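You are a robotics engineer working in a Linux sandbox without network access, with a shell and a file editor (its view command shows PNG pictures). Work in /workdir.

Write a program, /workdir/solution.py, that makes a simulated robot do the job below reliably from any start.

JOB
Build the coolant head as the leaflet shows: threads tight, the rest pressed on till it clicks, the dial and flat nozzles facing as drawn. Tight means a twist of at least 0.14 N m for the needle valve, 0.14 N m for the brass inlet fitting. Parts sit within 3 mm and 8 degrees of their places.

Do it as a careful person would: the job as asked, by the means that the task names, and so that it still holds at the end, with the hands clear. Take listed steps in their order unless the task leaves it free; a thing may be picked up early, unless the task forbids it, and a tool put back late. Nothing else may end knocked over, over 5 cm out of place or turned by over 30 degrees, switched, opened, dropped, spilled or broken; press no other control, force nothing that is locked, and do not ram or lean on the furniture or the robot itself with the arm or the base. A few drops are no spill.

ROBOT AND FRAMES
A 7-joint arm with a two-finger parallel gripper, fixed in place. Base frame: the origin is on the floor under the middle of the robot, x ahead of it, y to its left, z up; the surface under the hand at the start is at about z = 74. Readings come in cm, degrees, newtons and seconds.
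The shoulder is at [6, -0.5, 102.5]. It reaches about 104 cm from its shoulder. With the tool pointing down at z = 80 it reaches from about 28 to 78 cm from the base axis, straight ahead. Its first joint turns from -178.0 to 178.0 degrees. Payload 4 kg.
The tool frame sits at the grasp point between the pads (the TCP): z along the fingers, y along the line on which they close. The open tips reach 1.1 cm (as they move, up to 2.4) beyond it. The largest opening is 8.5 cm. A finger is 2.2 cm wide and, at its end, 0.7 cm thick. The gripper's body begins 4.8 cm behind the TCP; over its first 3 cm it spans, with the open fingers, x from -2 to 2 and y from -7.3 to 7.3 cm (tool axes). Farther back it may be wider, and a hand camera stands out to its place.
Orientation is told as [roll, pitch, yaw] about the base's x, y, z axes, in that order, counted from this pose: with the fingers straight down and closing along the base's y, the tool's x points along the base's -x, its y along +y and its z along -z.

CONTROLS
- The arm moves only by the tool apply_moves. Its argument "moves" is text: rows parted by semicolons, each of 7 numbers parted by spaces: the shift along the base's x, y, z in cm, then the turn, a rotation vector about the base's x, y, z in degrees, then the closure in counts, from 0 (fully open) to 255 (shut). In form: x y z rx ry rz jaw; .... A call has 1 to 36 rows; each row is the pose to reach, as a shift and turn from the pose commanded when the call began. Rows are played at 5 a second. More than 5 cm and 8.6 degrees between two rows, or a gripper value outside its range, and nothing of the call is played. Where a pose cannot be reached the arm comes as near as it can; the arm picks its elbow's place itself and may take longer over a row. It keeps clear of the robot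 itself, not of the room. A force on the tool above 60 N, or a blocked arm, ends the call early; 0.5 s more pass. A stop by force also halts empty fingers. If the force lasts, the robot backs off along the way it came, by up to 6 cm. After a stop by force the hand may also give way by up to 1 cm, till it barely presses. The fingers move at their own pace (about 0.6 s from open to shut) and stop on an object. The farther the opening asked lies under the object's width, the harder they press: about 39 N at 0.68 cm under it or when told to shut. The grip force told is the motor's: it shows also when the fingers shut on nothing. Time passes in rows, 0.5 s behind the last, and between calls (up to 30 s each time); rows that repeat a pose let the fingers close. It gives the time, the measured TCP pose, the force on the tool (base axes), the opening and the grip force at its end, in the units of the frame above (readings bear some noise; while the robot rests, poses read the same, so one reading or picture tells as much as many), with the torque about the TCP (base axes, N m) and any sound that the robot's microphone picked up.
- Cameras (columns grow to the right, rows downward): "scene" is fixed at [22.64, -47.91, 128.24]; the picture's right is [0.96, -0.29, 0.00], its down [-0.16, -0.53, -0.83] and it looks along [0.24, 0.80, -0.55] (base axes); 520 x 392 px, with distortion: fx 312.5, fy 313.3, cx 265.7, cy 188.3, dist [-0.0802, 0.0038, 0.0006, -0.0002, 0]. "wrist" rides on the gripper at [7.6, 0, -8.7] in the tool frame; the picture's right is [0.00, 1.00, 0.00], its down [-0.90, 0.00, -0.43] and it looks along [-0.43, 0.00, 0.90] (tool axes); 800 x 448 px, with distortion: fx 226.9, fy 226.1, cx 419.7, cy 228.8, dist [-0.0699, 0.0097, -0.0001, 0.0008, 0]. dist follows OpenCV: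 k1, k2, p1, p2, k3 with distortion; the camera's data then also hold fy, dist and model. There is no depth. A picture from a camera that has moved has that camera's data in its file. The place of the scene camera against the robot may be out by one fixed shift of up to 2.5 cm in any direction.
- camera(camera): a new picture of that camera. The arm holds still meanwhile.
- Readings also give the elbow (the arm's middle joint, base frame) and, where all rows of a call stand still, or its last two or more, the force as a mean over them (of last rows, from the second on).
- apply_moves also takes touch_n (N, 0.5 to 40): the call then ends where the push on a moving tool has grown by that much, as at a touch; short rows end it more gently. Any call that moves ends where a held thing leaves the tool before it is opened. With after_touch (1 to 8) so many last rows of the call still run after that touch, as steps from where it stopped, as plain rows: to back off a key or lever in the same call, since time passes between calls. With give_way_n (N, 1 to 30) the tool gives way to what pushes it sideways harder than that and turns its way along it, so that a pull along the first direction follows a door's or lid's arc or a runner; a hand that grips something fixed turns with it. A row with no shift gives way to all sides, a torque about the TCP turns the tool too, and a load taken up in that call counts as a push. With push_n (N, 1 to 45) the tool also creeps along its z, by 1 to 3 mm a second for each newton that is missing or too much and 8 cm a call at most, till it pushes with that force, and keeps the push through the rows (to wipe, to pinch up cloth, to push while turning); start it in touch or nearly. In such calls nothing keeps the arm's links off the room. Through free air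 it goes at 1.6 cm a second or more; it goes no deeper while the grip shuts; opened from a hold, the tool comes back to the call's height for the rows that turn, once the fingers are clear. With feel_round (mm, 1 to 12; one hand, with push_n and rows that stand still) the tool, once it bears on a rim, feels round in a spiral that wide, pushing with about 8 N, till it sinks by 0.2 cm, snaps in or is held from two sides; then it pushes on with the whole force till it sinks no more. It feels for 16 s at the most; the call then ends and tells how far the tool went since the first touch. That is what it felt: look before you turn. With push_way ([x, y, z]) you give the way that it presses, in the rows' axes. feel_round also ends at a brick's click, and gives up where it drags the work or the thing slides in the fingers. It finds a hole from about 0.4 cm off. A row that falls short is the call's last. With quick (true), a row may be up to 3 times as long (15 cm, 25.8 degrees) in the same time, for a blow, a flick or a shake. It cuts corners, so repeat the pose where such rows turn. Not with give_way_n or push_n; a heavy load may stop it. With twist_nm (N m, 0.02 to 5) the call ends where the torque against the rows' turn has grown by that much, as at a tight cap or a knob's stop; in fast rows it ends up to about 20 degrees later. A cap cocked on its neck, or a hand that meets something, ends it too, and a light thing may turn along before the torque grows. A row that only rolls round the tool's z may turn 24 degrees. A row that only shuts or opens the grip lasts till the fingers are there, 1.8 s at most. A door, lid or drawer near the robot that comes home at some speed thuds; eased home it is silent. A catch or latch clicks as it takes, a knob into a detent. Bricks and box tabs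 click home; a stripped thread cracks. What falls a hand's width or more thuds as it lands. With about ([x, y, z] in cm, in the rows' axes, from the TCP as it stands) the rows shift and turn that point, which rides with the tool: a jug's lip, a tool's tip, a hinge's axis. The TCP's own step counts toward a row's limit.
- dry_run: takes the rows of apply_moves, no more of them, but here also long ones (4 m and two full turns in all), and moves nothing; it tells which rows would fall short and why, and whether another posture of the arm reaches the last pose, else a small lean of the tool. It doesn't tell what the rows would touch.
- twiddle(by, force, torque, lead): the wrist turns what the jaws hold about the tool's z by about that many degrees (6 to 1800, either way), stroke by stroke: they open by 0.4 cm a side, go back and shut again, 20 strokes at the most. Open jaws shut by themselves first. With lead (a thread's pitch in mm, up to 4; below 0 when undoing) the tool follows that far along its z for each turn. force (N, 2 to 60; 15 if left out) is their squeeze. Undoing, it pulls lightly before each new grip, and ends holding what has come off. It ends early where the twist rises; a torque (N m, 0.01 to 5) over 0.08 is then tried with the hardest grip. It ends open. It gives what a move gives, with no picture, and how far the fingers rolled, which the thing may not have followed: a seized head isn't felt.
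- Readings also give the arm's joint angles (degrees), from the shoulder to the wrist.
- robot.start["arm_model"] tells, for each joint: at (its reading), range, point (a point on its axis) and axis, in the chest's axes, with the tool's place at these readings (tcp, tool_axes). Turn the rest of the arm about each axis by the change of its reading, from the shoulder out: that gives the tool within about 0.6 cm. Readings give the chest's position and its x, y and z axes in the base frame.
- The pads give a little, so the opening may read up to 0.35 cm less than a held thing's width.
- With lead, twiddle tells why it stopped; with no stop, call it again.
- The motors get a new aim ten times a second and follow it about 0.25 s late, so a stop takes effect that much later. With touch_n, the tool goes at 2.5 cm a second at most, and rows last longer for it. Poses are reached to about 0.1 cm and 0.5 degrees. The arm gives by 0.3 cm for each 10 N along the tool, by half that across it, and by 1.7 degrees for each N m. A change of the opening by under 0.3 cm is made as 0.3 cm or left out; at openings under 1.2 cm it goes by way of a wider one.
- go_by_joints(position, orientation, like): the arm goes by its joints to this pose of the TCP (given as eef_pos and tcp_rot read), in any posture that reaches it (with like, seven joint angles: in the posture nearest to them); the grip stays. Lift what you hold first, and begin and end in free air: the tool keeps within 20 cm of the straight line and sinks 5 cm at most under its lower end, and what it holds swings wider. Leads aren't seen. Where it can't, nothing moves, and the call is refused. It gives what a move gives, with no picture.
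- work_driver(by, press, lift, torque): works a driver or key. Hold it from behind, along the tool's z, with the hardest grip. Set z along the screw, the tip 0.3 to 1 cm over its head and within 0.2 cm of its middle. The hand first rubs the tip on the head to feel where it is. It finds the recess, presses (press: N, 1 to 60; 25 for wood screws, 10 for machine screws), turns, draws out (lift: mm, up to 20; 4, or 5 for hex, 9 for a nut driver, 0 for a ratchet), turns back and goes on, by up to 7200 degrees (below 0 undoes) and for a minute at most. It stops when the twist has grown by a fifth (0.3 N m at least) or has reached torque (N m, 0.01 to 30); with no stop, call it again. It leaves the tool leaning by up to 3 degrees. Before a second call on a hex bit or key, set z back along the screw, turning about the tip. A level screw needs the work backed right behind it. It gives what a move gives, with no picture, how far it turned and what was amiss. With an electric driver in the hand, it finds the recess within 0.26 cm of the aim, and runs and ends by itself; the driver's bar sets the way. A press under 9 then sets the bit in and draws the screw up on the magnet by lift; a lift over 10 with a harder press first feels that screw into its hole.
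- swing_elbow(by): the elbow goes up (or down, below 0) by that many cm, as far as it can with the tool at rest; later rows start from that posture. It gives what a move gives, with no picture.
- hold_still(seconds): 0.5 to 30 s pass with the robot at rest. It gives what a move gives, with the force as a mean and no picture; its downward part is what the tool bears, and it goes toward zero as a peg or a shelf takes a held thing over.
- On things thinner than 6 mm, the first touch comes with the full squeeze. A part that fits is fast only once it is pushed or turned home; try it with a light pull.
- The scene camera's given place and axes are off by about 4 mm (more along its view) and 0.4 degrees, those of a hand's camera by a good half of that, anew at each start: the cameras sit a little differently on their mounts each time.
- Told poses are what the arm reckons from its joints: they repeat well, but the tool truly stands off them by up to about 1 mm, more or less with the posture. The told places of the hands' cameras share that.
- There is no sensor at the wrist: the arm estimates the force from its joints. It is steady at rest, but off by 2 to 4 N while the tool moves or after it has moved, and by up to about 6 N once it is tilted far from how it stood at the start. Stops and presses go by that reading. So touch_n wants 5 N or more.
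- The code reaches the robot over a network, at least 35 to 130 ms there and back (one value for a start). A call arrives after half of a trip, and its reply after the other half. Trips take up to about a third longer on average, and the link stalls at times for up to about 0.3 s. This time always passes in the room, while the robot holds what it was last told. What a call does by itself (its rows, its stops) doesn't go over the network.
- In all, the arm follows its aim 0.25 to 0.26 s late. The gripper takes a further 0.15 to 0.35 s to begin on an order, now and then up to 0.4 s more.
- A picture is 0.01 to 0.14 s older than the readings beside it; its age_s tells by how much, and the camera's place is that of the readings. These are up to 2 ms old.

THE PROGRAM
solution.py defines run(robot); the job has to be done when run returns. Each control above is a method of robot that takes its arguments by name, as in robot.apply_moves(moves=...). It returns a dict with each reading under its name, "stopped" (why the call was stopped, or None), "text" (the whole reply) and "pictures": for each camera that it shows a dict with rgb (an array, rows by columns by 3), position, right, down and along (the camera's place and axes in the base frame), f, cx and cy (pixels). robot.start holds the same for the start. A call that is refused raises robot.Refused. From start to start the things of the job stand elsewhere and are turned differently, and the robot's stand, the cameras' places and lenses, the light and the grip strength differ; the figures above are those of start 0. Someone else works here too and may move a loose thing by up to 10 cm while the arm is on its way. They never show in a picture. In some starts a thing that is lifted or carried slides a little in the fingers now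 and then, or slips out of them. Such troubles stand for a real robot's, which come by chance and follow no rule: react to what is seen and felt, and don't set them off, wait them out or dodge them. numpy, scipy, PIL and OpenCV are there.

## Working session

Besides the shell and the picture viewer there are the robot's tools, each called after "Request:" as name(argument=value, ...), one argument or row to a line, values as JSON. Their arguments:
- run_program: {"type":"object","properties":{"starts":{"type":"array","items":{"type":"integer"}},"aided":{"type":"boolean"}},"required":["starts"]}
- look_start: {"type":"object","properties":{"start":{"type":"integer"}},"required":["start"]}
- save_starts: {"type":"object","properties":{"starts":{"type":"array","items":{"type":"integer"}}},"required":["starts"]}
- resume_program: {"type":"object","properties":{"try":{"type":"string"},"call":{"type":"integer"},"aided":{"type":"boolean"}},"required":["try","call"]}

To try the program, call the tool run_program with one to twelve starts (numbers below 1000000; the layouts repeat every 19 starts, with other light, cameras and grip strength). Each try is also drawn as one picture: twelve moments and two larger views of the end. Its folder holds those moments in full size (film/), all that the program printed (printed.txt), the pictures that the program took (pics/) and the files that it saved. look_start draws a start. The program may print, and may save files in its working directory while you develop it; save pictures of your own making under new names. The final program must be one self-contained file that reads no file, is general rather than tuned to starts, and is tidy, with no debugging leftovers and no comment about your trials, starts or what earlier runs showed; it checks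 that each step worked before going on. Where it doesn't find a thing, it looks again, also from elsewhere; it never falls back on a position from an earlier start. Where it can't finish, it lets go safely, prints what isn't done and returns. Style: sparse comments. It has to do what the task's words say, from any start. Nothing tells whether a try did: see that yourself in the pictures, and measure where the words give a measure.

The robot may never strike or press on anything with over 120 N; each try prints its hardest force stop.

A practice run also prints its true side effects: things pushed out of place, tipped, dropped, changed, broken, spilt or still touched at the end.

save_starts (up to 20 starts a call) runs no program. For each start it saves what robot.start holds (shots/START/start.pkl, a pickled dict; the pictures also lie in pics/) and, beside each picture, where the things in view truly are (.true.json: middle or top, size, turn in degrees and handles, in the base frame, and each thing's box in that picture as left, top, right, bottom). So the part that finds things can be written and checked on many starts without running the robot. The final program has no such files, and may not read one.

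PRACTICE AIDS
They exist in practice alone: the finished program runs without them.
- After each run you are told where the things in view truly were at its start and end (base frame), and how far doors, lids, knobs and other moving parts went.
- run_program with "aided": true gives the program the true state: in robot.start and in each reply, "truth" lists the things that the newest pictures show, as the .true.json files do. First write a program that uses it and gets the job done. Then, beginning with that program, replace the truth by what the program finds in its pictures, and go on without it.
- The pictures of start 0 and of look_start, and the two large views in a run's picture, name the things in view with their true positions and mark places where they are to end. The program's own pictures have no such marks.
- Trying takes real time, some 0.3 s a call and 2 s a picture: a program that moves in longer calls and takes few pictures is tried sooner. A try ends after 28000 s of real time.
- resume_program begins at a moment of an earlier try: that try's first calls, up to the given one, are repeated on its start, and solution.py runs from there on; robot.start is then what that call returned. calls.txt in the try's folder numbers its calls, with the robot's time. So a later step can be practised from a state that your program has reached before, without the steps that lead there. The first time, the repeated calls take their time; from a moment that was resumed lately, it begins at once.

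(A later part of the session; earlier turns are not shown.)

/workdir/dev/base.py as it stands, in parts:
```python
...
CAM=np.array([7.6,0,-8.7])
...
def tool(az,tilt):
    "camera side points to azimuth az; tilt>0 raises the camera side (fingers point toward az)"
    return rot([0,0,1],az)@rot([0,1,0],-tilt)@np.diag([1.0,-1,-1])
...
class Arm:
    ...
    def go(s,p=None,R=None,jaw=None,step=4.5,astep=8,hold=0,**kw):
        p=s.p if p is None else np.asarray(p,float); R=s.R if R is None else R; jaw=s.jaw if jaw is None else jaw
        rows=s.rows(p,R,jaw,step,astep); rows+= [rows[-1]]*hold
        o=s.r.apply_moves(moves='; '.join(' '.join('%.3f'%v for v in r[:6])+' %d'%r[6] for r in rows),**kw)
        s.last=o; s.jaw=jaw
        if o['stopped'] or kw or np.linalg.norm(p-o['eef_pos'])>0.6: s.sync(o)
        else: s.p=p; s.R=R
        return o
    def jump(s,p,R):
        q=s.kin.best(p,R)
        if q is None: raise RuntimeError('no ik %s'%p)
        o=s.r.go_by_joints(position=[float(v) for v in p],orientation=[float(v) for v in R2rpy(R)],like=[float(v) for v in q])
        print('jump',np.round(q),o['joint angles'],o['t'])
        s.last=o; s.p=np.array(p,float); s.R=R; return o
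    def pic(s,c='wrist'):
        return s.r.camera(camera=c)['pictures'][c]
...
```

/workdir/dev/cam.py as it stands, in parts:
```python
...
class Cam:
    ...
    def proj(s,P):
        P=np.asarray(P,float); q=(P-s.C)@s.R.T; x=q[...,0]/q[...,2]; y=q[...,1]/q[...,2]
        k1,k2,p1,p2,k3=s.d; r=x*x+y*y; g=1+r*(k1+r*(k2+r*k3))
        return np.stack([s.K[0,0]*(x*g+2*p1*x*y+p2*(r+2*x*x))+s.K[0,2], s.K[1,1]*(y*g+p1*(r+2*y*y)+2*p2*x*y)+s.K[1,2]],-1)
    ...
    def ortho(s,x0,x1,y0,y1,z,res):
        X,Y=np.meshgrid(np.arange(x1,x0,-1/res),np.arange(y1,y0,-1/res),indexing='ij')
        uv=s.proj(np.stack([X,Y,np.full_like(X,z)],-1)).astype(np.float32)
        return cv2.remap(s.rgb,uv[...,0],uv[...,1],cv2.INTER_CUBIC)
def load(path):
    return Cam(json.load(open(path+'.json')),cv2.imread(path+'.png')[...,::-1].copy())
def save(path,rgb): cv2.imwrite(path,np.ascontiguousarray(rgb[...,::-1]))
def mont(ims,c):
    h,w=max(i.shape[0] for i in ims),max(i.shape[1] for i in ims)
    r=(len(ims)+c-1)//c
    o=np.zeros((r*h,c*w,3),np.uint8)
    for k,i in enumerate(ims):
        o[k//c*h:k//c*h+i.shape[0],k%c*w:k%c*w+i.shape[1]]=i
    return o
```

Request:
run_program(
  starts=[0],
)

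```text
start 0: the program ran to its end; ended at 83 s after 49 calls; force stops 0; side effects: none; picture: runs/005_start0/film.png
truly, at the start (base frame, cm): needle valve middle [46.4, 34.4, 75.1], turned -153.0 degrees; needle valve middle [49.1, 22.6, 75.1], turned -143.0 degrees; needle valve middle [67.4, 28.3, 75.1], turned -86.0 degrees; needle valve middle [67.1, 20.2, 75.1], turned 118.0 degrees; brass inlet fitting middle [69.7, 36.9, 75.2], turned -151.0 degrees; black stopper middle [65.8, 13.6, 75.0], turned 24.0 degrees; pressure gauge middle [43.0, 16.0, 75.1], turned 87.0 degrees; stub coolant hose middle [53.4, -13.3, 75.0], turned -111.0 degrees; short coolant hose middle [68.3, -1.6, 79.6], turned -90.0 degrees; medium coolant hose middle [68.4, -16.0, 81.1], turned -90.0 degrees; long coolant hose middle [68.4, -6.4, 82.5], turned -90.0 degrees; needle nozzle middle [62.0, -25.1, 74.7], turned 77.0 degrees; round nozzle middle [45.1, 1.6, 74.9], turned -97.0 degrees; flat nozzle middle [42.3, -8.6, 74.8], turned -61.0 degrees; fan nozzle middle [68.9, -23.3, 74.8], turned -7.0 degrees; hose block middle [68.4, -6.4, 75.2], turned -90.0 degrees
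truly, at the end (base frame, cm): needle valve middle [46.4, 34.4, 75.1], turned -153.0 degrees; needle valve middle [49.1, 22.6, 75.1], turned -143.0 degrees; needle valve middle [67.4, 28.3, 75.1], turned -86.0 degrees; needle valve middle [67.1, 20.2, 75.1], turned 118.0 degrees; brass inlet fitting middle [69.7, 36.9, 75.2], turned -151.0 degrees; black stopper middle [65.8, 13.6, 75.0], turned 24.0 degrees; pressure gauge middle [43.0, 16.0, 75.1], turned 87.0 degrees; stub coolant hose middle [53.4, -13.3, 75.0], turned -111.0 degrees; short coolant hose middle [68.3, -1.6, 79.6], turned -90.0 degrees; medium coolant hose middle [68.4, -16.0, 81.1], turned -90.0 degrees; long coolant hose middle [68.4, -6.4, 82.5], turned -90.0 degrees; needle nozzle middle [62.0, -25.1, 74.7], turned 77.0 degrees; round nozzle middle [45.1, 1.6, 74.9], turned -97.0 degrees; flat nozzle middle [42.3, -8.6, 74.8], turned -61.0 degrees; fan nozzle middle [68.9, -23.3, 74.8], turned -7.0 degrees; hose block middle [68.4, -6.4, 75.2], turned -90.0 degrees
 80.1, 28.6]
g | t: 15.2 eef_pos: [29.99, -24.03, 107.97] tcp_rot: [0.0, 0.0, -107.1] contact_force: [0.6, 0.8, 1.4] mean force: [0.55, 0.65, 1.33] wrist_torque: [-0.09, 0.16, 0.13] finger_gap: 2.62 grasp_force: 0.0 joint angles: [-45.5, 4.1, -0.2, 96.0, 0.0, 79.9, 118.2]
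g | t: 21.0 eef_pos: [29.96, -24.0, 107.97] tcp_rot: [-0.1, 0.0, 73.1] contact_force: [1.1, 0.2, 0.1] mean force: [0.87, 0.37, 0.15] wrist_torque: [0.14, 0.18, 0.17] finger_gap: 2.62 grasp_force: 0.0 joint angles: [-35.7, 3.8, 10.4, 96.4, -0.8, 79.9, -60.7]
[64, -26, 90] [56.45, -26.05, 81.28] [0.0, -0.2, 179.9] [-33.1, 48.8, -10.7, 77.3, 9.9, 54.9, 20.1] None
[69, -27, 92] [62.48, -23.22, 83.3] [0.2, -0.1, 150.0] [-23.8, 52.0, -3.1, 64.9, 2.9, 63.3, -9.3] None
[70, -34, 86] [70.02, -23.88, 80.44] [0.0, -19.8, 89.9] [-28.3, 78.5, 0.4, 14.0, -17.9, 96.9, -62.4] None
[50, -20, 108] [46.75, -20.01, 96.93] [0.3, 24.9, -180.0] [-59.8, 14.3, -29.0, 113.6, -11.2, 33.0, 41.0] None
[55, 20, 108] [51.86, 19.93, 96.98] [0.1, 24.8, 179.9] [14.3, 18.8, -21.8, 106.3, 33.3, 39.6, -56.9] None
[57, 20, 93] [53.88, 20.03, 81.98] [0.1, 24.9, 179.9] [29.3, 34.9, -0.7, 114.0, 54.7, 15.6, -81.2] None
[60, 20, 95] [60.02, 16.86, 83.92] [0.0, 25.0, -89.9] [-29.5, 74.1, -81.6, 82.6, 56.0, 65.1, 43.7] None
[60, 20, 95] [59.99, 23.31, 83.94] [-0.2, 25.0, 90.1] [36.3, 58.8, 6.1, 54.1, 16.0, 81.2, -126.8] None
[70, 36, 92] [62.41, 36.03, 83.36] [-0.1, 0.2, 180.0] [25.2, 62.6, -22.7, 45.1, 20.8, 75.0, -41.6] None
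[62, 48, 92] [54.49, 47.98, 83.34] [0.3, 0.1, 179.8] [38.4, 65.3, -22.6, 38.8, 21.1, 78.7, -52.9] None
jump [ 39.  11.  -0. 104.  37.  46. 110.] [38.2, 11.4, -0.5, 103.5, 36.3, 46.5, 110.0] 66.2
[41, 20, 86] [52.24, 19.94, 83.27] [-0.2, -35.1, -0.1] [72.0, 43.2, 53.5, 126.0, 63.5, -14.6, 76.9] None
[41, 20, 100] [52.21, 20.01, 97.31] [-0.1, -34.9, 0.0] [31.1, 15.3, -4.7, 115.2, 48.0, 28.3, 105.8] None
[70, 36, 97] [81.28, 36.02, 94.24] [0.0, -34.7, 0.0] [28.0, 61.7, -14.9, 34.9, 36.9, 57.7, 135.4] None
[68, 36, 91] [79.21, 36.02, 88.36] [0.0, -35.2, 0.0] [28.8, 60.3, -11.6, 48.7, 39.9, 46.6, 126.4] None
[70, 18, 97] [81.16, 18.08, 94.26] [0.2, -34.9, 0.0] [8.9, 48.8, -18.2, 63.5, 37.5, 39.9, 140.0] None
[68, 18, 91] [79.22, 17.94, 88.25] [0.0, -35.1, 0.0] [11.8, 49.5, -11.7, 73.0, 40.1, 29.4, 132.7] None
[48, 0, 100] [59.2, -0.02, 97.21] [0.0, -35.1, 0.0] [-22.0, 18.2, -27.5, 114.0, 33.7, 16.9, 148.7] None
[50, -8, 88] [61.53, -8.08, 88.18] [0.3, -50.0, -0.2] [0.3, 33.6, 20.1, 129.1, 34.1, -37.4, 153.7] None
```

```bash
cd /workdir; d=$(ls -d runs/* | tail -1); cat $d/printed.txt; ls $d/pics/*.png | xargs -n1 basename | tr '\n' ' '
```

```text
jump [-41.   7.  -0.  85.  -0.  88.  41.] [-40.9, 7.4, -0.2, 84.9, 0.0, 87.5, 40.5] 10.2
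j | t: 10.2 eef_pos: [34.07, -23.97, 111.98] tcp_rot: [0.1, 0.1, 179.7] contact_force: [0.4, -0.8, 0.1] wrist_torque: [0.29, 0.19, 0.05] finger_gap: 8.51 grasp_force: 0.0 joint angles: [-40.9, 7.4, -0.2, 84.9, 0.0, 87.5, 40.5]
g | t: 11.7 eef_pos: [29.98, -24.01, 108.01] tcp_rot: [-0.1, -0.1, 163.0] contact_force: [1.1, 1.8, 0.2] wrist_torque: [-0.04, 0.16, 0.24] finger_gap: 8.51 grasp_force: 0.0 joint angles: [-42.7, 4.1, 2.8, 95.9, -0.2, 80.1, 28.6]
g | t: 15.2 eef_pos: [29.99, -24.03, 107.97] tcp_rot: [0.0, 0.0, -107.1] contact_force: [0.6, 0.8, 1.4] mean force: [0.55, 0.65, 1.33] wrist_torque: [-0.09, 0.16, 0.13] finger_gap: 2.62 grasp_force: 0.0 joint angles: [-45.5, 4.1, -0.2, 96.0, 0.0, 79.9, 118.2]
g | t: 21.0 eef_pos: [29.96, -24.0, 107.97] tcp_rot: [-0.1, 0.0, 73.1] contact_force: [1.1, 0.2, 0.1] mean force: [0.87, 0.37, 0.15] wrist_torque: [0.14, 0.18, 0.17] finger_gap: 2.62 grasp_force: 0.0 joint angles: [-35.7, 3.8, 10.4, 96.4, -0.8, 79.9, -60.7]
[64, -26, 90] [56.45, -26.05, 81.28] [0.0, -0.2, 179.9] [-33.1, 48.8, -10.7, 77.3, 9.9, 54.9, 20.1] None
[69, -27, 92] [62.48, -23.22, 83.3] [0.2, -0.1, 150.0] [-23.8, 52.0, -3.1, 64.9, 2.9, 63.3, -9.3] None
[70, -34, 86] [70.02, -23.88, 80.44] [0.0, -19.8, 89.9] [-28.3, 78.5, 0.4, 14.0, -17.9, 96.9, -62.4] None
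[50, -20, 108] [46.75, -20.01, 96.93] [0.3, 24.9, -180.0] [-59.8, 14.3, -29.0, 113.6, -11.2, 33.0, 41.0] None
[55, 20, 108] [51.86, 19.93, 96.98] [0.1, 24.8, 179.9] [14.3, 18.8, -21.8, 106.3, 33.3, 39.6, -56.9] None
[57, 20, 93] [53.88, 20.03, 81.98] [0.1, 24.9, 179.9] [29.3, 34.9, -0.7, 114.0, 54.7, 15.6, -81.2] None
[60, 20, 95] [60.02, 16.86, 83.92] [0.0, 25.0, -89.9] [-29.5, 74.1, -81.6, 82.6, 56.0, 65.1, 43.7] None
[60, 20, 95] [59.99, 23.31, 83.94] [-0.2, 25.0, 90.1] [36.3, 58.8, 6.1, 54.1, 16.0, 81.2, -126.8] None
[70, 36, 92] [62.41, 36.03, 83.36] [-0.1, 0.2, 180.0] [25.2, 62.6, -22.7, 45.1, 20.8, 75.0, -41.6] None
[62, 48, 92] [54.49, 47.98, 83.34] [0.3, 0.1, 179.8] [38.4, 65.3, -22.6, 38.8, 21.1, 78.7, -52.9] None
jump [ 39.  11.  -0. 104.  37.  46. 110.] [38.2, 11.4, -0.5, 103.5, 36.3, 46.5, 110.0] 66.2
[41, 20, 86] [52.24, 19.94, 83.27] [-0.2, -35.1, -0.1] [72.0, 43.2, 53.5, 126.0, 63.5, -14.6, 76.9] None
[41, 20, 100] [52.21, 20.01, 97.31] [-0.1, -34.9, 0.0] [31.1, 15.3, -4.7, 115.2, 48.0, 28.3, 105.8] None
[70, 36, 97] [81.28, 36.02, 94.24] [0.0, -34.7, 0.0] [28.0, 61.7, -14.9, 34.9, 36.9, 57.7, 135.4] None
[68, 36, 91] [79.21, 36.02, 88.36] [0.0, -35.2, 0.0] [28.8, 60.3, -11.6, 48.7, 39.9, 46.6, 126.4] None
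[70, 18, 97] [81.16, 18.08, 94.26] [0.2, -34.9, 0.0] [8.9, 48.8, -18.2, 63.5, 37.5, 39.9, 140.0] None
[68, 18, 91] [79.22, 17.94, 88.25] [0.0, -35.1, 0.0] [11.8, 49.5, -11.7, 73.0, 40.1, 29.4, 132.7] None
[48, 0, 100] [59.2, -0.02, 97.21] [0.0, -35.1, 0.0] [-22.0, 18.2, -27.5, 114.0, 33.7, 16.9, 148.7] None
[50, -8, 88] [61.53, -8.08, 88.18] [0.3, -50.0, -0.2] [0.3, 33.6, 20.1, 129.1, 34.1, -37.4, 153.7] None
000_scene.png 000_wrist.png 003_scene.png 005_scene.png 007_scene.png 010_scene.png 014_wrist.png 017_wrist.png 020_wrist.png 023_wrist.png 026_wrist.png 029_wrist.png 031_wrist.png 034_wrist.png 036_wrist.png 038_wrist.png 044_wrist.png 047_wrist.png 049_wrist.png 051_wrist.png 054_wrist.png 056_wrist.png 058_wrist.png 061_wrist.png 
```

```bash
cd /workdir; python3 -c "
import sys; sys.path.insert(0,'dev')
from cam import *
d='runs/005_start0/pics/'
save('tmp/v.png',mont([cv2.resize(load(d+n+'_scene').rgb[:300,60:460],None,fx=2,fy=2,interpolation=cv2.INTER_CUBIC) for n in ('003','005','007','010')],2))
save('tmp/v2.png',mont([cv2.resize(load(d+n+'_wrist').rgb[::-1,::-1][100:400,200:600],None,fx=2,fy=2,interpolation=cv2.INTER_CUBIC) for n in ('049','054','051','056')],2))
"
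```

```text
(no output)
```

View /workdir/tmp/v.png

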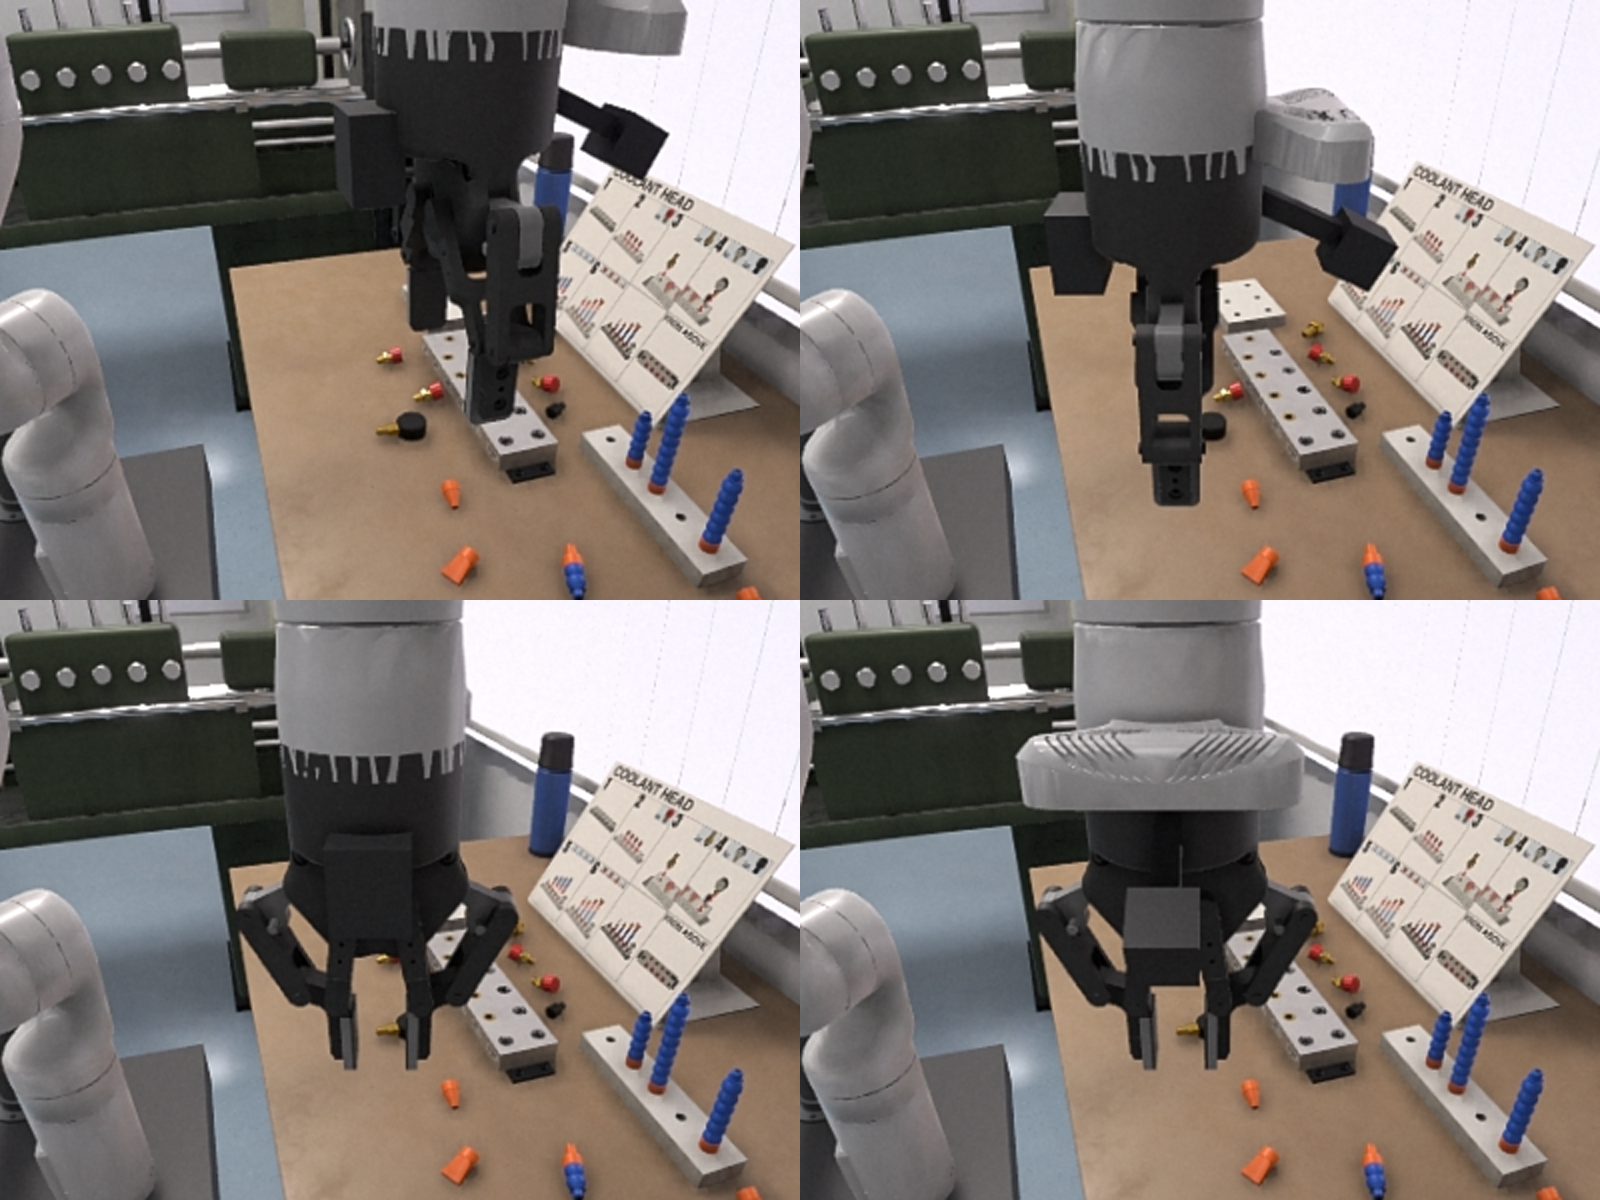

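View /workdir/tmp/v2.png

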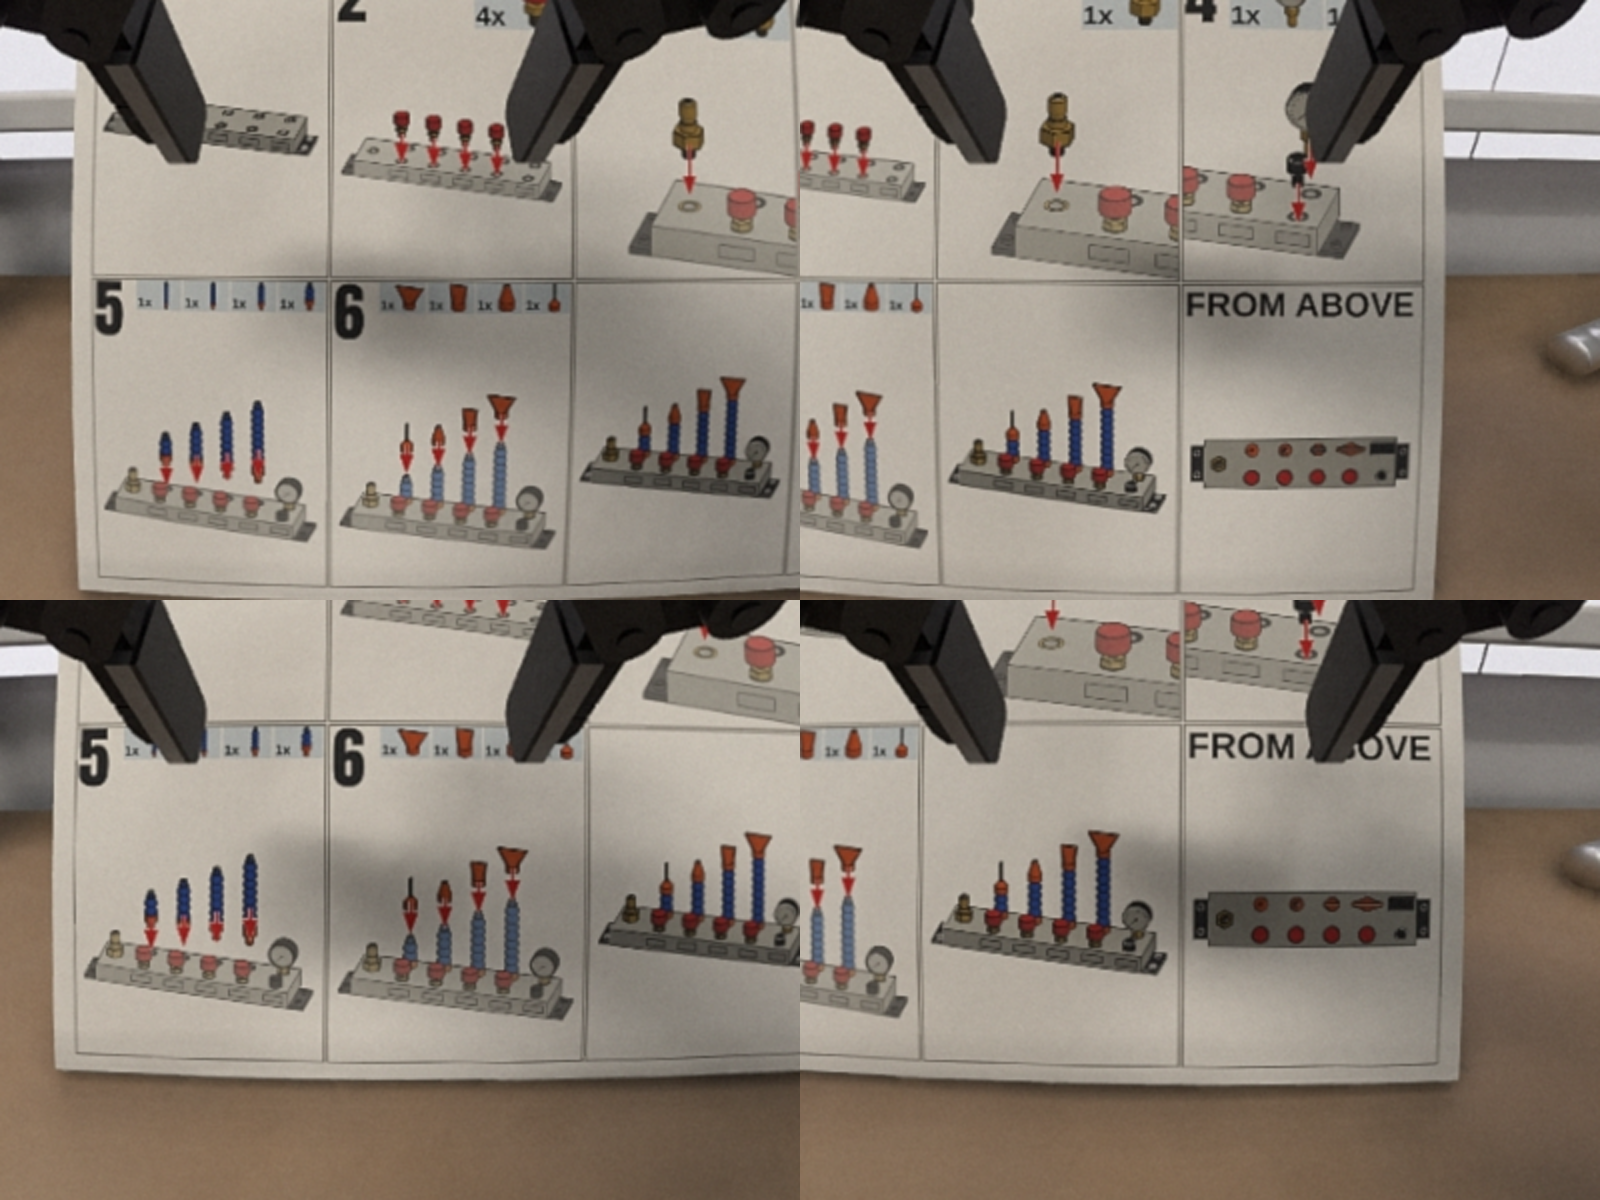

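```bash
cd /workdir; cat > tmp/m1.py <<'E'
import sys; sys.path.insert(0,'dev')
from cam import *
from base import *
d='runs/005_start0/pics/'
def plane(c,o,u,v,ur,vr,res):
    U,V=np.meshgrid(np.arange(ur[0],ur[1],1/res),np.arange(vr[0],vr[1],1/res))
    uv=c.proj(o+U[...,None]*u+V[...,None]*v).astype(np.float32)
    im=cv2.remap(c.rgb,uv[...,0],uv[...,1],cv2.INTER_CUBIC)
    im=(255*(im/255.)**0.6).astype(np.uint8)
    for k in range(int(ur[0]),int(ur[1]),2):
        x=int((k-ur[0])*res); cv2.line(im,(x,0),(x,im.shape[0]),(0,200,0),1); cv2.putText(im,str(k),(x,12),0,0.4,(255,0,0))
    for k in range(int(vr[0]),int(vr[1]),2):
        x=int((k-vr[0])*res); cv2.line(im,(0,x),(im.shape[1],x),(0,200,0),1); cv2.putText(im,str(k),(0,x),0,0.4,(255,0,0))
    return im
p=np.array([30,-24,108.]);R=tool(-17,0)
a=plane(load(d+'005_scene'),p,R[:,0],R[:,2],(-10,12),(-22,4),32)
R=tool(73,0)
b=plane(load(d+'007_scene'),p,-R[:,1],R[:,2],(-10,10),(-22,4),32)
save('tmp/v.png',mont([a,b],2))
L=[('014',62,-25.1),('017',68.9,-23.3),('020',68.9,-23.3),('036',69.7,36.9)]
ims=[load(d+n+'_wrist').ortho(x-4,x+4,y-4,y+4,75,50) for n,x,y in L]
ims2=mont(ims,4)
save('tmp/v2.png',mont([ims2,cv2.resize(load(d+'044_wrist').rgb[::-1,::-1][140:340],None,fx=2,fy=2,interpolation=cv2.INTER_CUBIC),cv2.resize(load(d+'061_wrist').rgb[::-1,::-1][110:310,200:600],None,fx=2,fy=2,interpolation=cv2.INTER_CUBIC)],1))
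E
python3 tmp/m1.py
```

```text
(no output)
```

View /workdir/tmp/v.png

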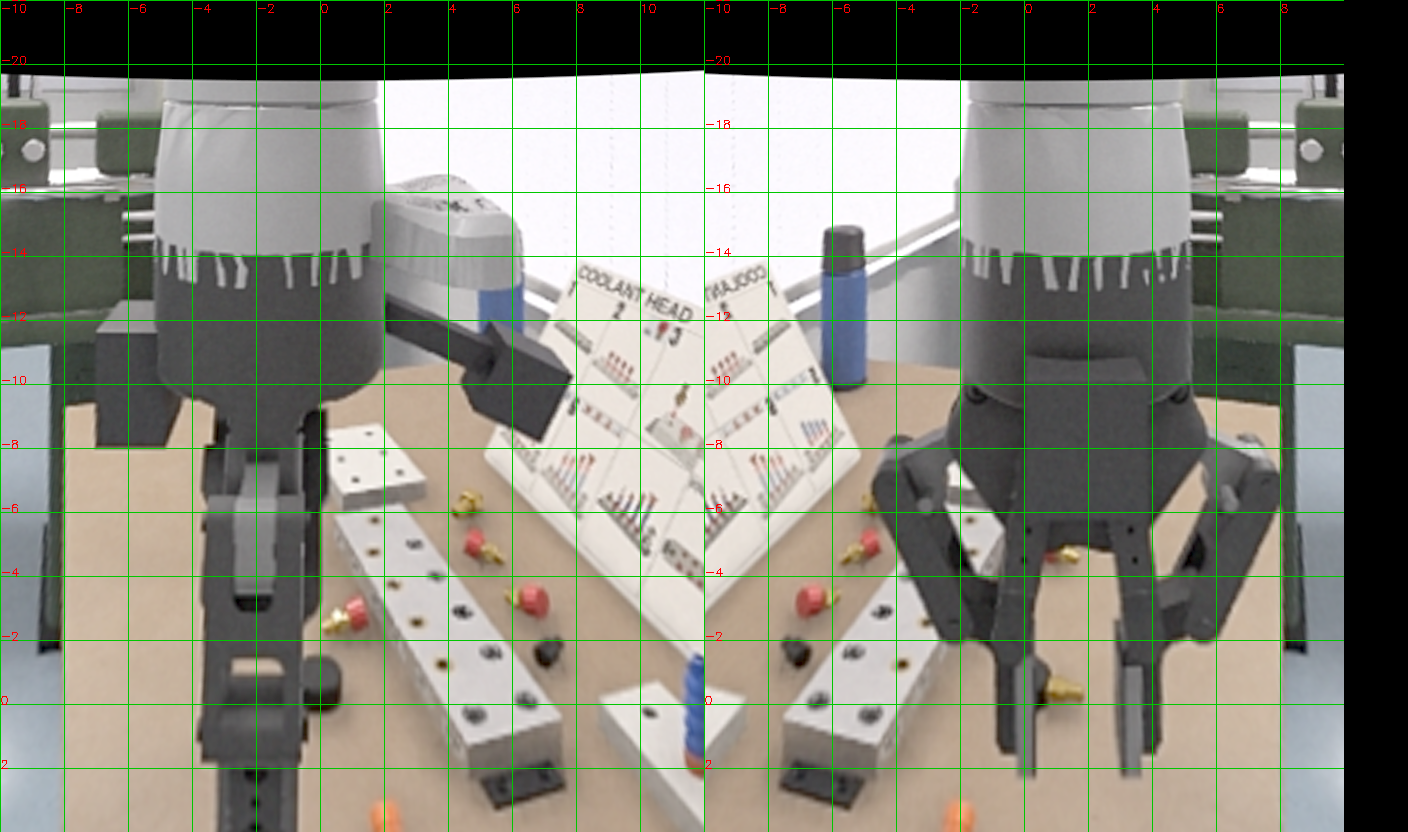

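View /workdir/tmp/v2.png

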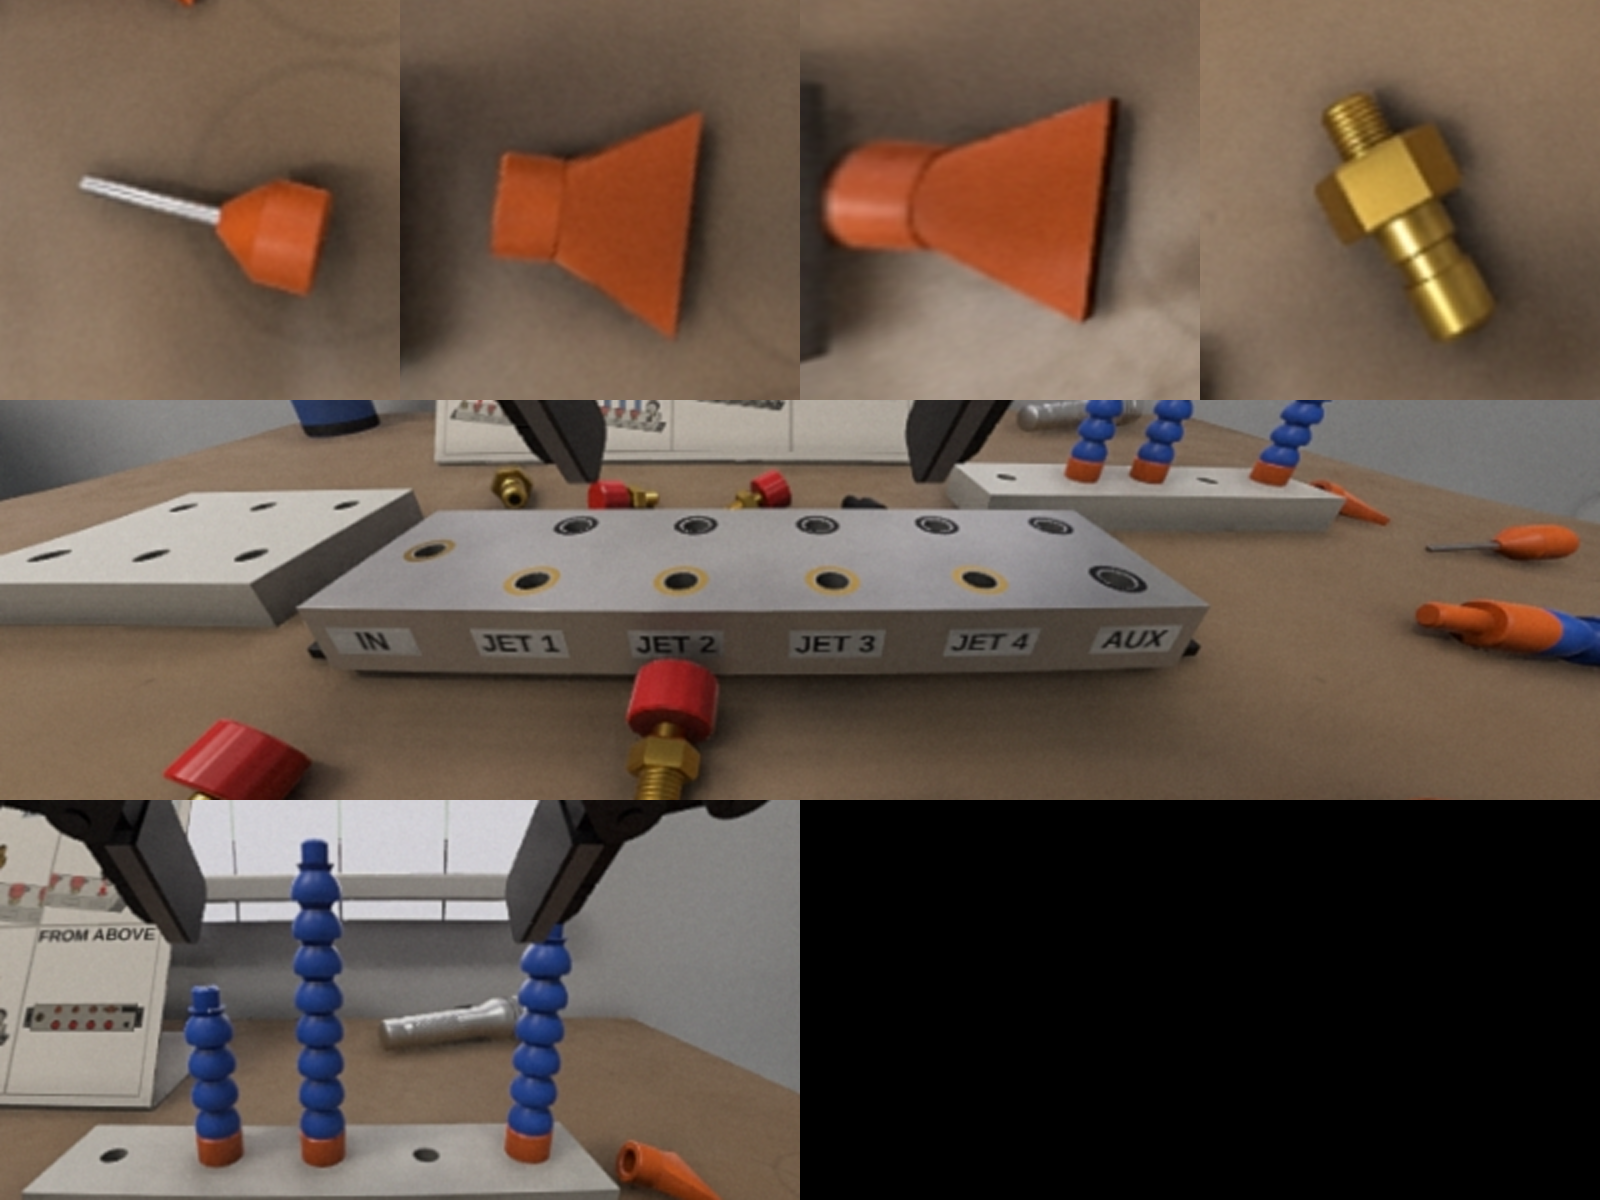

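```bash
cd /workdir; cat > tmp/m2.py <<'E'
import sys; sys.path.insert(0,'dev')
from cam import *
from base import *
from scipy.optimize import least_squares
from scipy.ndimage import map_coordinates
d='runs/005_start0/pics/'
names=['026','029','031','034','036','038','044','047']
C=[load(d+n+'_wrist') for n in names]
save('tmp/v.png',mont([C[1].ortho(50,64,2,40,77,40),C[5].ortho(54,68,38,58,76.4,40)],1))
E
python3 tmp/m2.py
```

```text
(no output)
```

View /workdir/tmp/v.png

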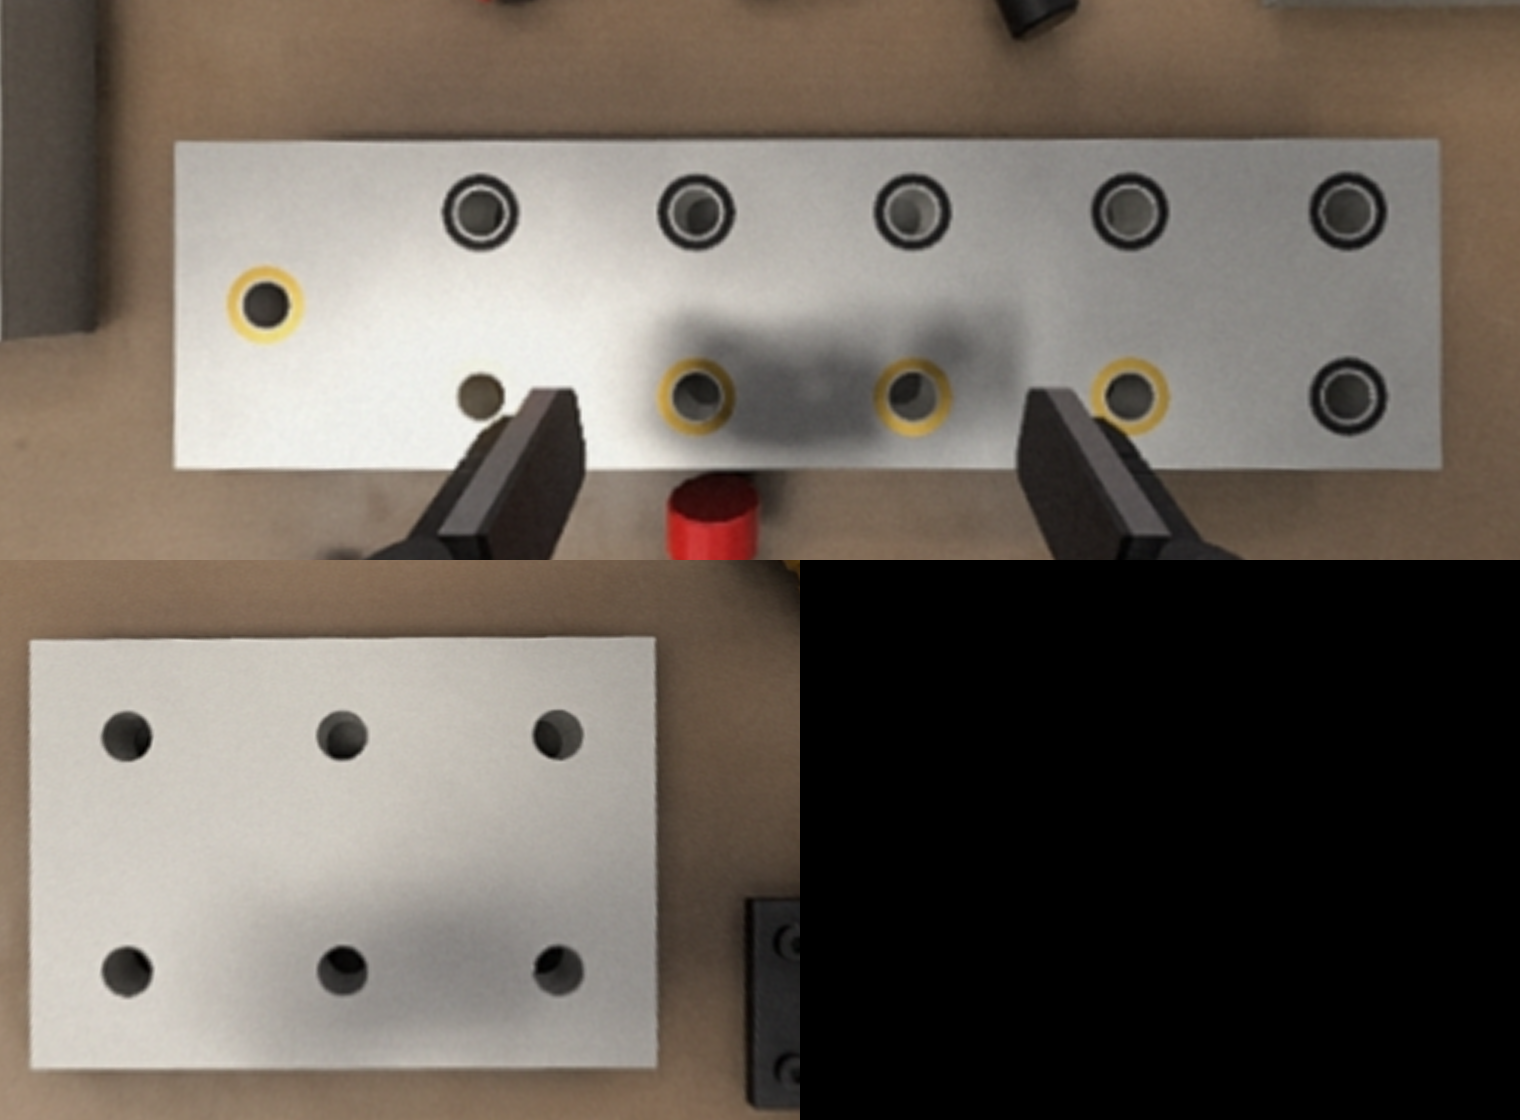

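```bash
cd /workdir; cat > tmp/m3.py <<'E'
import sys; sys.path.insert(0,'dev')
from cam import *
from base import *
from scipy.optimize import least_squares
from scipy.ndimage import map_coordinates
np.set_printoptions(precision=3,suppress=True,linewidth=160)
d='runs/005_start0/pics/'
names=['023','026','029','031','034','036','038','044','047']
C=[load(d+n+'_wrist') for n in names]
def circle(c,P,r):
    g=np.log(c.rgb[...,2].astype(float)+c.rgb[...,1]+20)
    a=np.linspace(0,2*np.pi,32,endpoint=False); D=np.c_[np.cos(a),np.sin(a),0*a]
    uv=c.proj(P)
    if not(15<uv[0]<785 and 15<uv[1]<300) or (P-c.C)@c.R[2]/np.linalg.norm(P-c.C)<0.5: return None
    def samp(X): u=c.proj(X); return map_coordinates(g,[u[...,1],u[...,0]],order=1)
    G=np.stack(np.meshgrid(np.arange(-.6,.61,.06),np.arange(-.6,.61,.06),[0]),-1).reshape(-1,3)
    e=samp(P+G[:,None]+D*(r+.12))-samp(P+G[:,None]+D*(r-.12))
    sc=np.minimum(e,0.5).mean(1); P=P+G[sc.argmax()]
    if sc.max()<0.2: return None
    g=c.rgb[...,2].astype(float)+c.rgb[...,1]
    for it in range(2):
        t=np.arange(-.25,.251,.01)+r
        s=samp(P+D[:,None]*t[None,:,None]); ds=np.clip(np.gradient(s,axis=1),0,None)**3
        rr=(ds*t).sum(1)/(ds.sum(1)+1e-9)
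        A=np.c_[D[:,:2],np.ones(32)]; x=np.linalg.lstsq(A,rr,rcond=None)[0]; res=np.std(A@x-rr)
        P=P+[x[0],x[1],0]
    if res>0.04: return None
    return c.proj(P),x[2]
M=[(56.4,33.35,77,.58)]+[(54.1,28-5.4*k,77,.58) for k in range(4)]+[(54.1,6.3,77,.95)]+[(58.7,28-5.4*k,77,.95) for k in range(5)]
M+=[(x,y,76.4,.62) for x in (63.6,57.7) for y in (54.8,49.4,44)]
M=np.array(M); obs=[]
for i,c in enumerate(C):
    rs=[]
    for j,m in enumerate(M):
        o=circle(c,m[:3].copy(),m[3])
        if o: obs.append((i,j,o[0])); rs.append(round(o[1],2))
    print(names[i],rs)
Rct=np.array([[0,1,0],[-.903,0,-.43],[-.43,0,.903]])
import copy
def res(x,per):
    P=x[6:6+3*len(M)].reshape(-1,3); out=[]; T=x[6+3*len(M):].reshape(-1,3)
    for i,j,uv in obs:
        c=copy.copy(C[i]); c.C=c.C+x[:3]@c.R+(T[i] if per else 0); c.R=Rot.from_rotvec(x[3:6],degrees=True).as_matrix()@c.R
        out+=list(c.proj(P[j])-uv)
    if per: out+=list(T.ravel()/0.05*0.15)
    return np.array(out)
for per in (0,1):
    r=least_squares(res,np.r_[np.zeros(6),M[:,:3].ravel(),np.zeros(3*len(C)*per)],args=(per,),loss='soft_l1',f_scale=0.3)
    print(r.x[:6],np.std(r.fun)); print(r.x[6:].reshape(-1,3))
E
python3 tmp/m3.py
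```

```text
023 [np.float64(0.54), np.float64(0.54), np.float64(0.54), np.float64(0.53), np.float64(0.96), np.float64(0.96), np.float64(0.96), np.float64(0.96), np.float64(0.97), np.float64(0.96)]
026 [np.float64(0.54), np.float64(0.54), np.float64(0.53), np.float64(0.53), np.float64(0.55), np.float64(0.96), np.float64(0.94), np.float64(0.96), np.float64(0.97), np.float64(0.96), np.float64(0.96), np.float64(0.59), np.float64(0.58), np.float64(0.59), np.float64(0.59), np.float64(0.59), np.float64(0.59)]
029 [np.float64(0.57), np.float64(0.58), np.float64(0.58), np.float64(0.59), np.float64(0.96), np.float64(0.95), np.float64(0.96), np.float64(0.96), np.float64(0.96), np.float64(0.96), np.float64(0.61), np.float64(0.61)]
031 [np.float64(0.58), np.float64(0.59), np.float64(0.58), np.float64(0.59), np.float64(0.95), np.float64(0.95), np.float64(0.95)]
034 [np.float64(0.58), np.float64(0.59), np.float64(0.58), np.float64(0.96), np.float64(0.96), np.float64(0.96), np.float64(0.96), np.float64(0.95)]
036 [np.float64(0.57), np.float64(0.97), np.float64(0.97), np.float64(0.97), np.float64(0.97), np.float64(0.62), np.float64(0.62), np.float64(0.62), np.float64(0.61), np.float64(0.62)]
038 [np.float64(0.58), np.float64(0.58), np.float64(0.58), np.float64(0.97), np.float64(0.97), np.float64(0.62), np.float64(0.62), np.float64(0.62), np.float64(0.62), np.float64(0.62), np.float64(0.62)]
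044 [np.float64(0.6), np.float64(0.59), np.float64(0.6), np.float64(0.59), np.float64(0.6)]
047 [np.float64(0.57), np.float64(0.58), np.float64(0.58), np.float64(0.58), np.float64(0.59), np.float64(0.59), np.float64(0.6), np.float64(0.6), np.float64(0.6)]
[-0.097 -0.161 -0.528  0.03   0.05  -0.142] 0.3163118395942464
[[56.522 33.505 77.497]
 [54.229 28.098 77.54 ]
 [54.216 22.696 77.573]
 [54.23  17.339 77.619]
 [54.226 11.943 77.595]
 [54.233  6.557 77.66 ]
 [58.835 28.101 77.557]
 [58.836 22.712 77.589]
 [58.827 17.323 77.621]
 [58.833 11.939 77.637]
 [58.832  6.537 77.649]
 [64.026 55.084 76.409]
 [64.034 49.568 76.417]
 [64.04  44.037 76.407]
 [58.006 55.094 76.412]
 [58.018 49.567 76.434]
 [58.02  44.034 76.419]]
[-0.024 -0.125 -0.472 -0.067  0.189 -0.188] 0.08348283672522477
[[56.553 33.507 77.504]
 [54.247 28.12  77.509]
 [54.235 22.718 77.51 ]
 [54.219 17.336 77.517]
 [54.207 11.927 77.498]
 [54.207  6.533 77.555]
 [58.842 28.114 77.533]
 [58.836 22.719 77.539]
 [58.823 17.326 77.545]
 [58.811 11.925 77.546]
 [58.803  6.522 77.545]
 [64.058 54.958 76.461]
 [64.058 49.469 76.462]
 [64.051 43.973 76.47 ]
 [58.069 54.971 76.479]
 [58.065 49.485 76.473]
 [58.056 43.99  76.48 ]
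 [-0.055 -0.034 -0.106]
 [-0.024  0.028  0.011]
 [-0.017  0.047  0.02 ]
 [-0.011  0.036 -0.019]
 [ 0.056 -0.051  0.017]
 [ 0.007 -0.017 -0.008]
 [ 0.062 -0.051 -0.019]
 [-0.026  0.004  0.028]
 [ 0.015  0.034  0.05 ]]
```

```bash
cd /workdir; cat > dev/e4.py <<'E'
def run(robot):
    a=Arm(robot); T=robot.start['truth']
    L=[t for t in T if t['name']=='long coolant hose'][0]
    P=np.array([t['centre'] for t in T])-[6,0,0]; az=np.degrees(np.arctan2(P[:,1],P[:,0])); az0=(az.min()+az.max())/2
    def pose(r,az,z,tilt):
        R=tool(az,tilt); return np.array([6+r*np.cos(np.radians(az)),r*np.sin(np.radians(az)),z])-R@CAM,R
    a.go(a.p*[1,1,0]+[0,0,108])
    a.jump(*pose(50,az0-39,112,10))
    for k in (-39,-13,13,39):
        a.go(*pose(50,az0+k,112,10)); a.pic()
    for k in (39,13,-13,-39):
        a.go(*pose(68,az0+k,112,20)); a.pic()
    a.go(*pose(60,az0-10,112,40))
    a.go(*pose(60,az0+5,112,70)); a.pic()
E
cat dev/base.py dev/e4.py > solution.py
```

```text
(no output)
```

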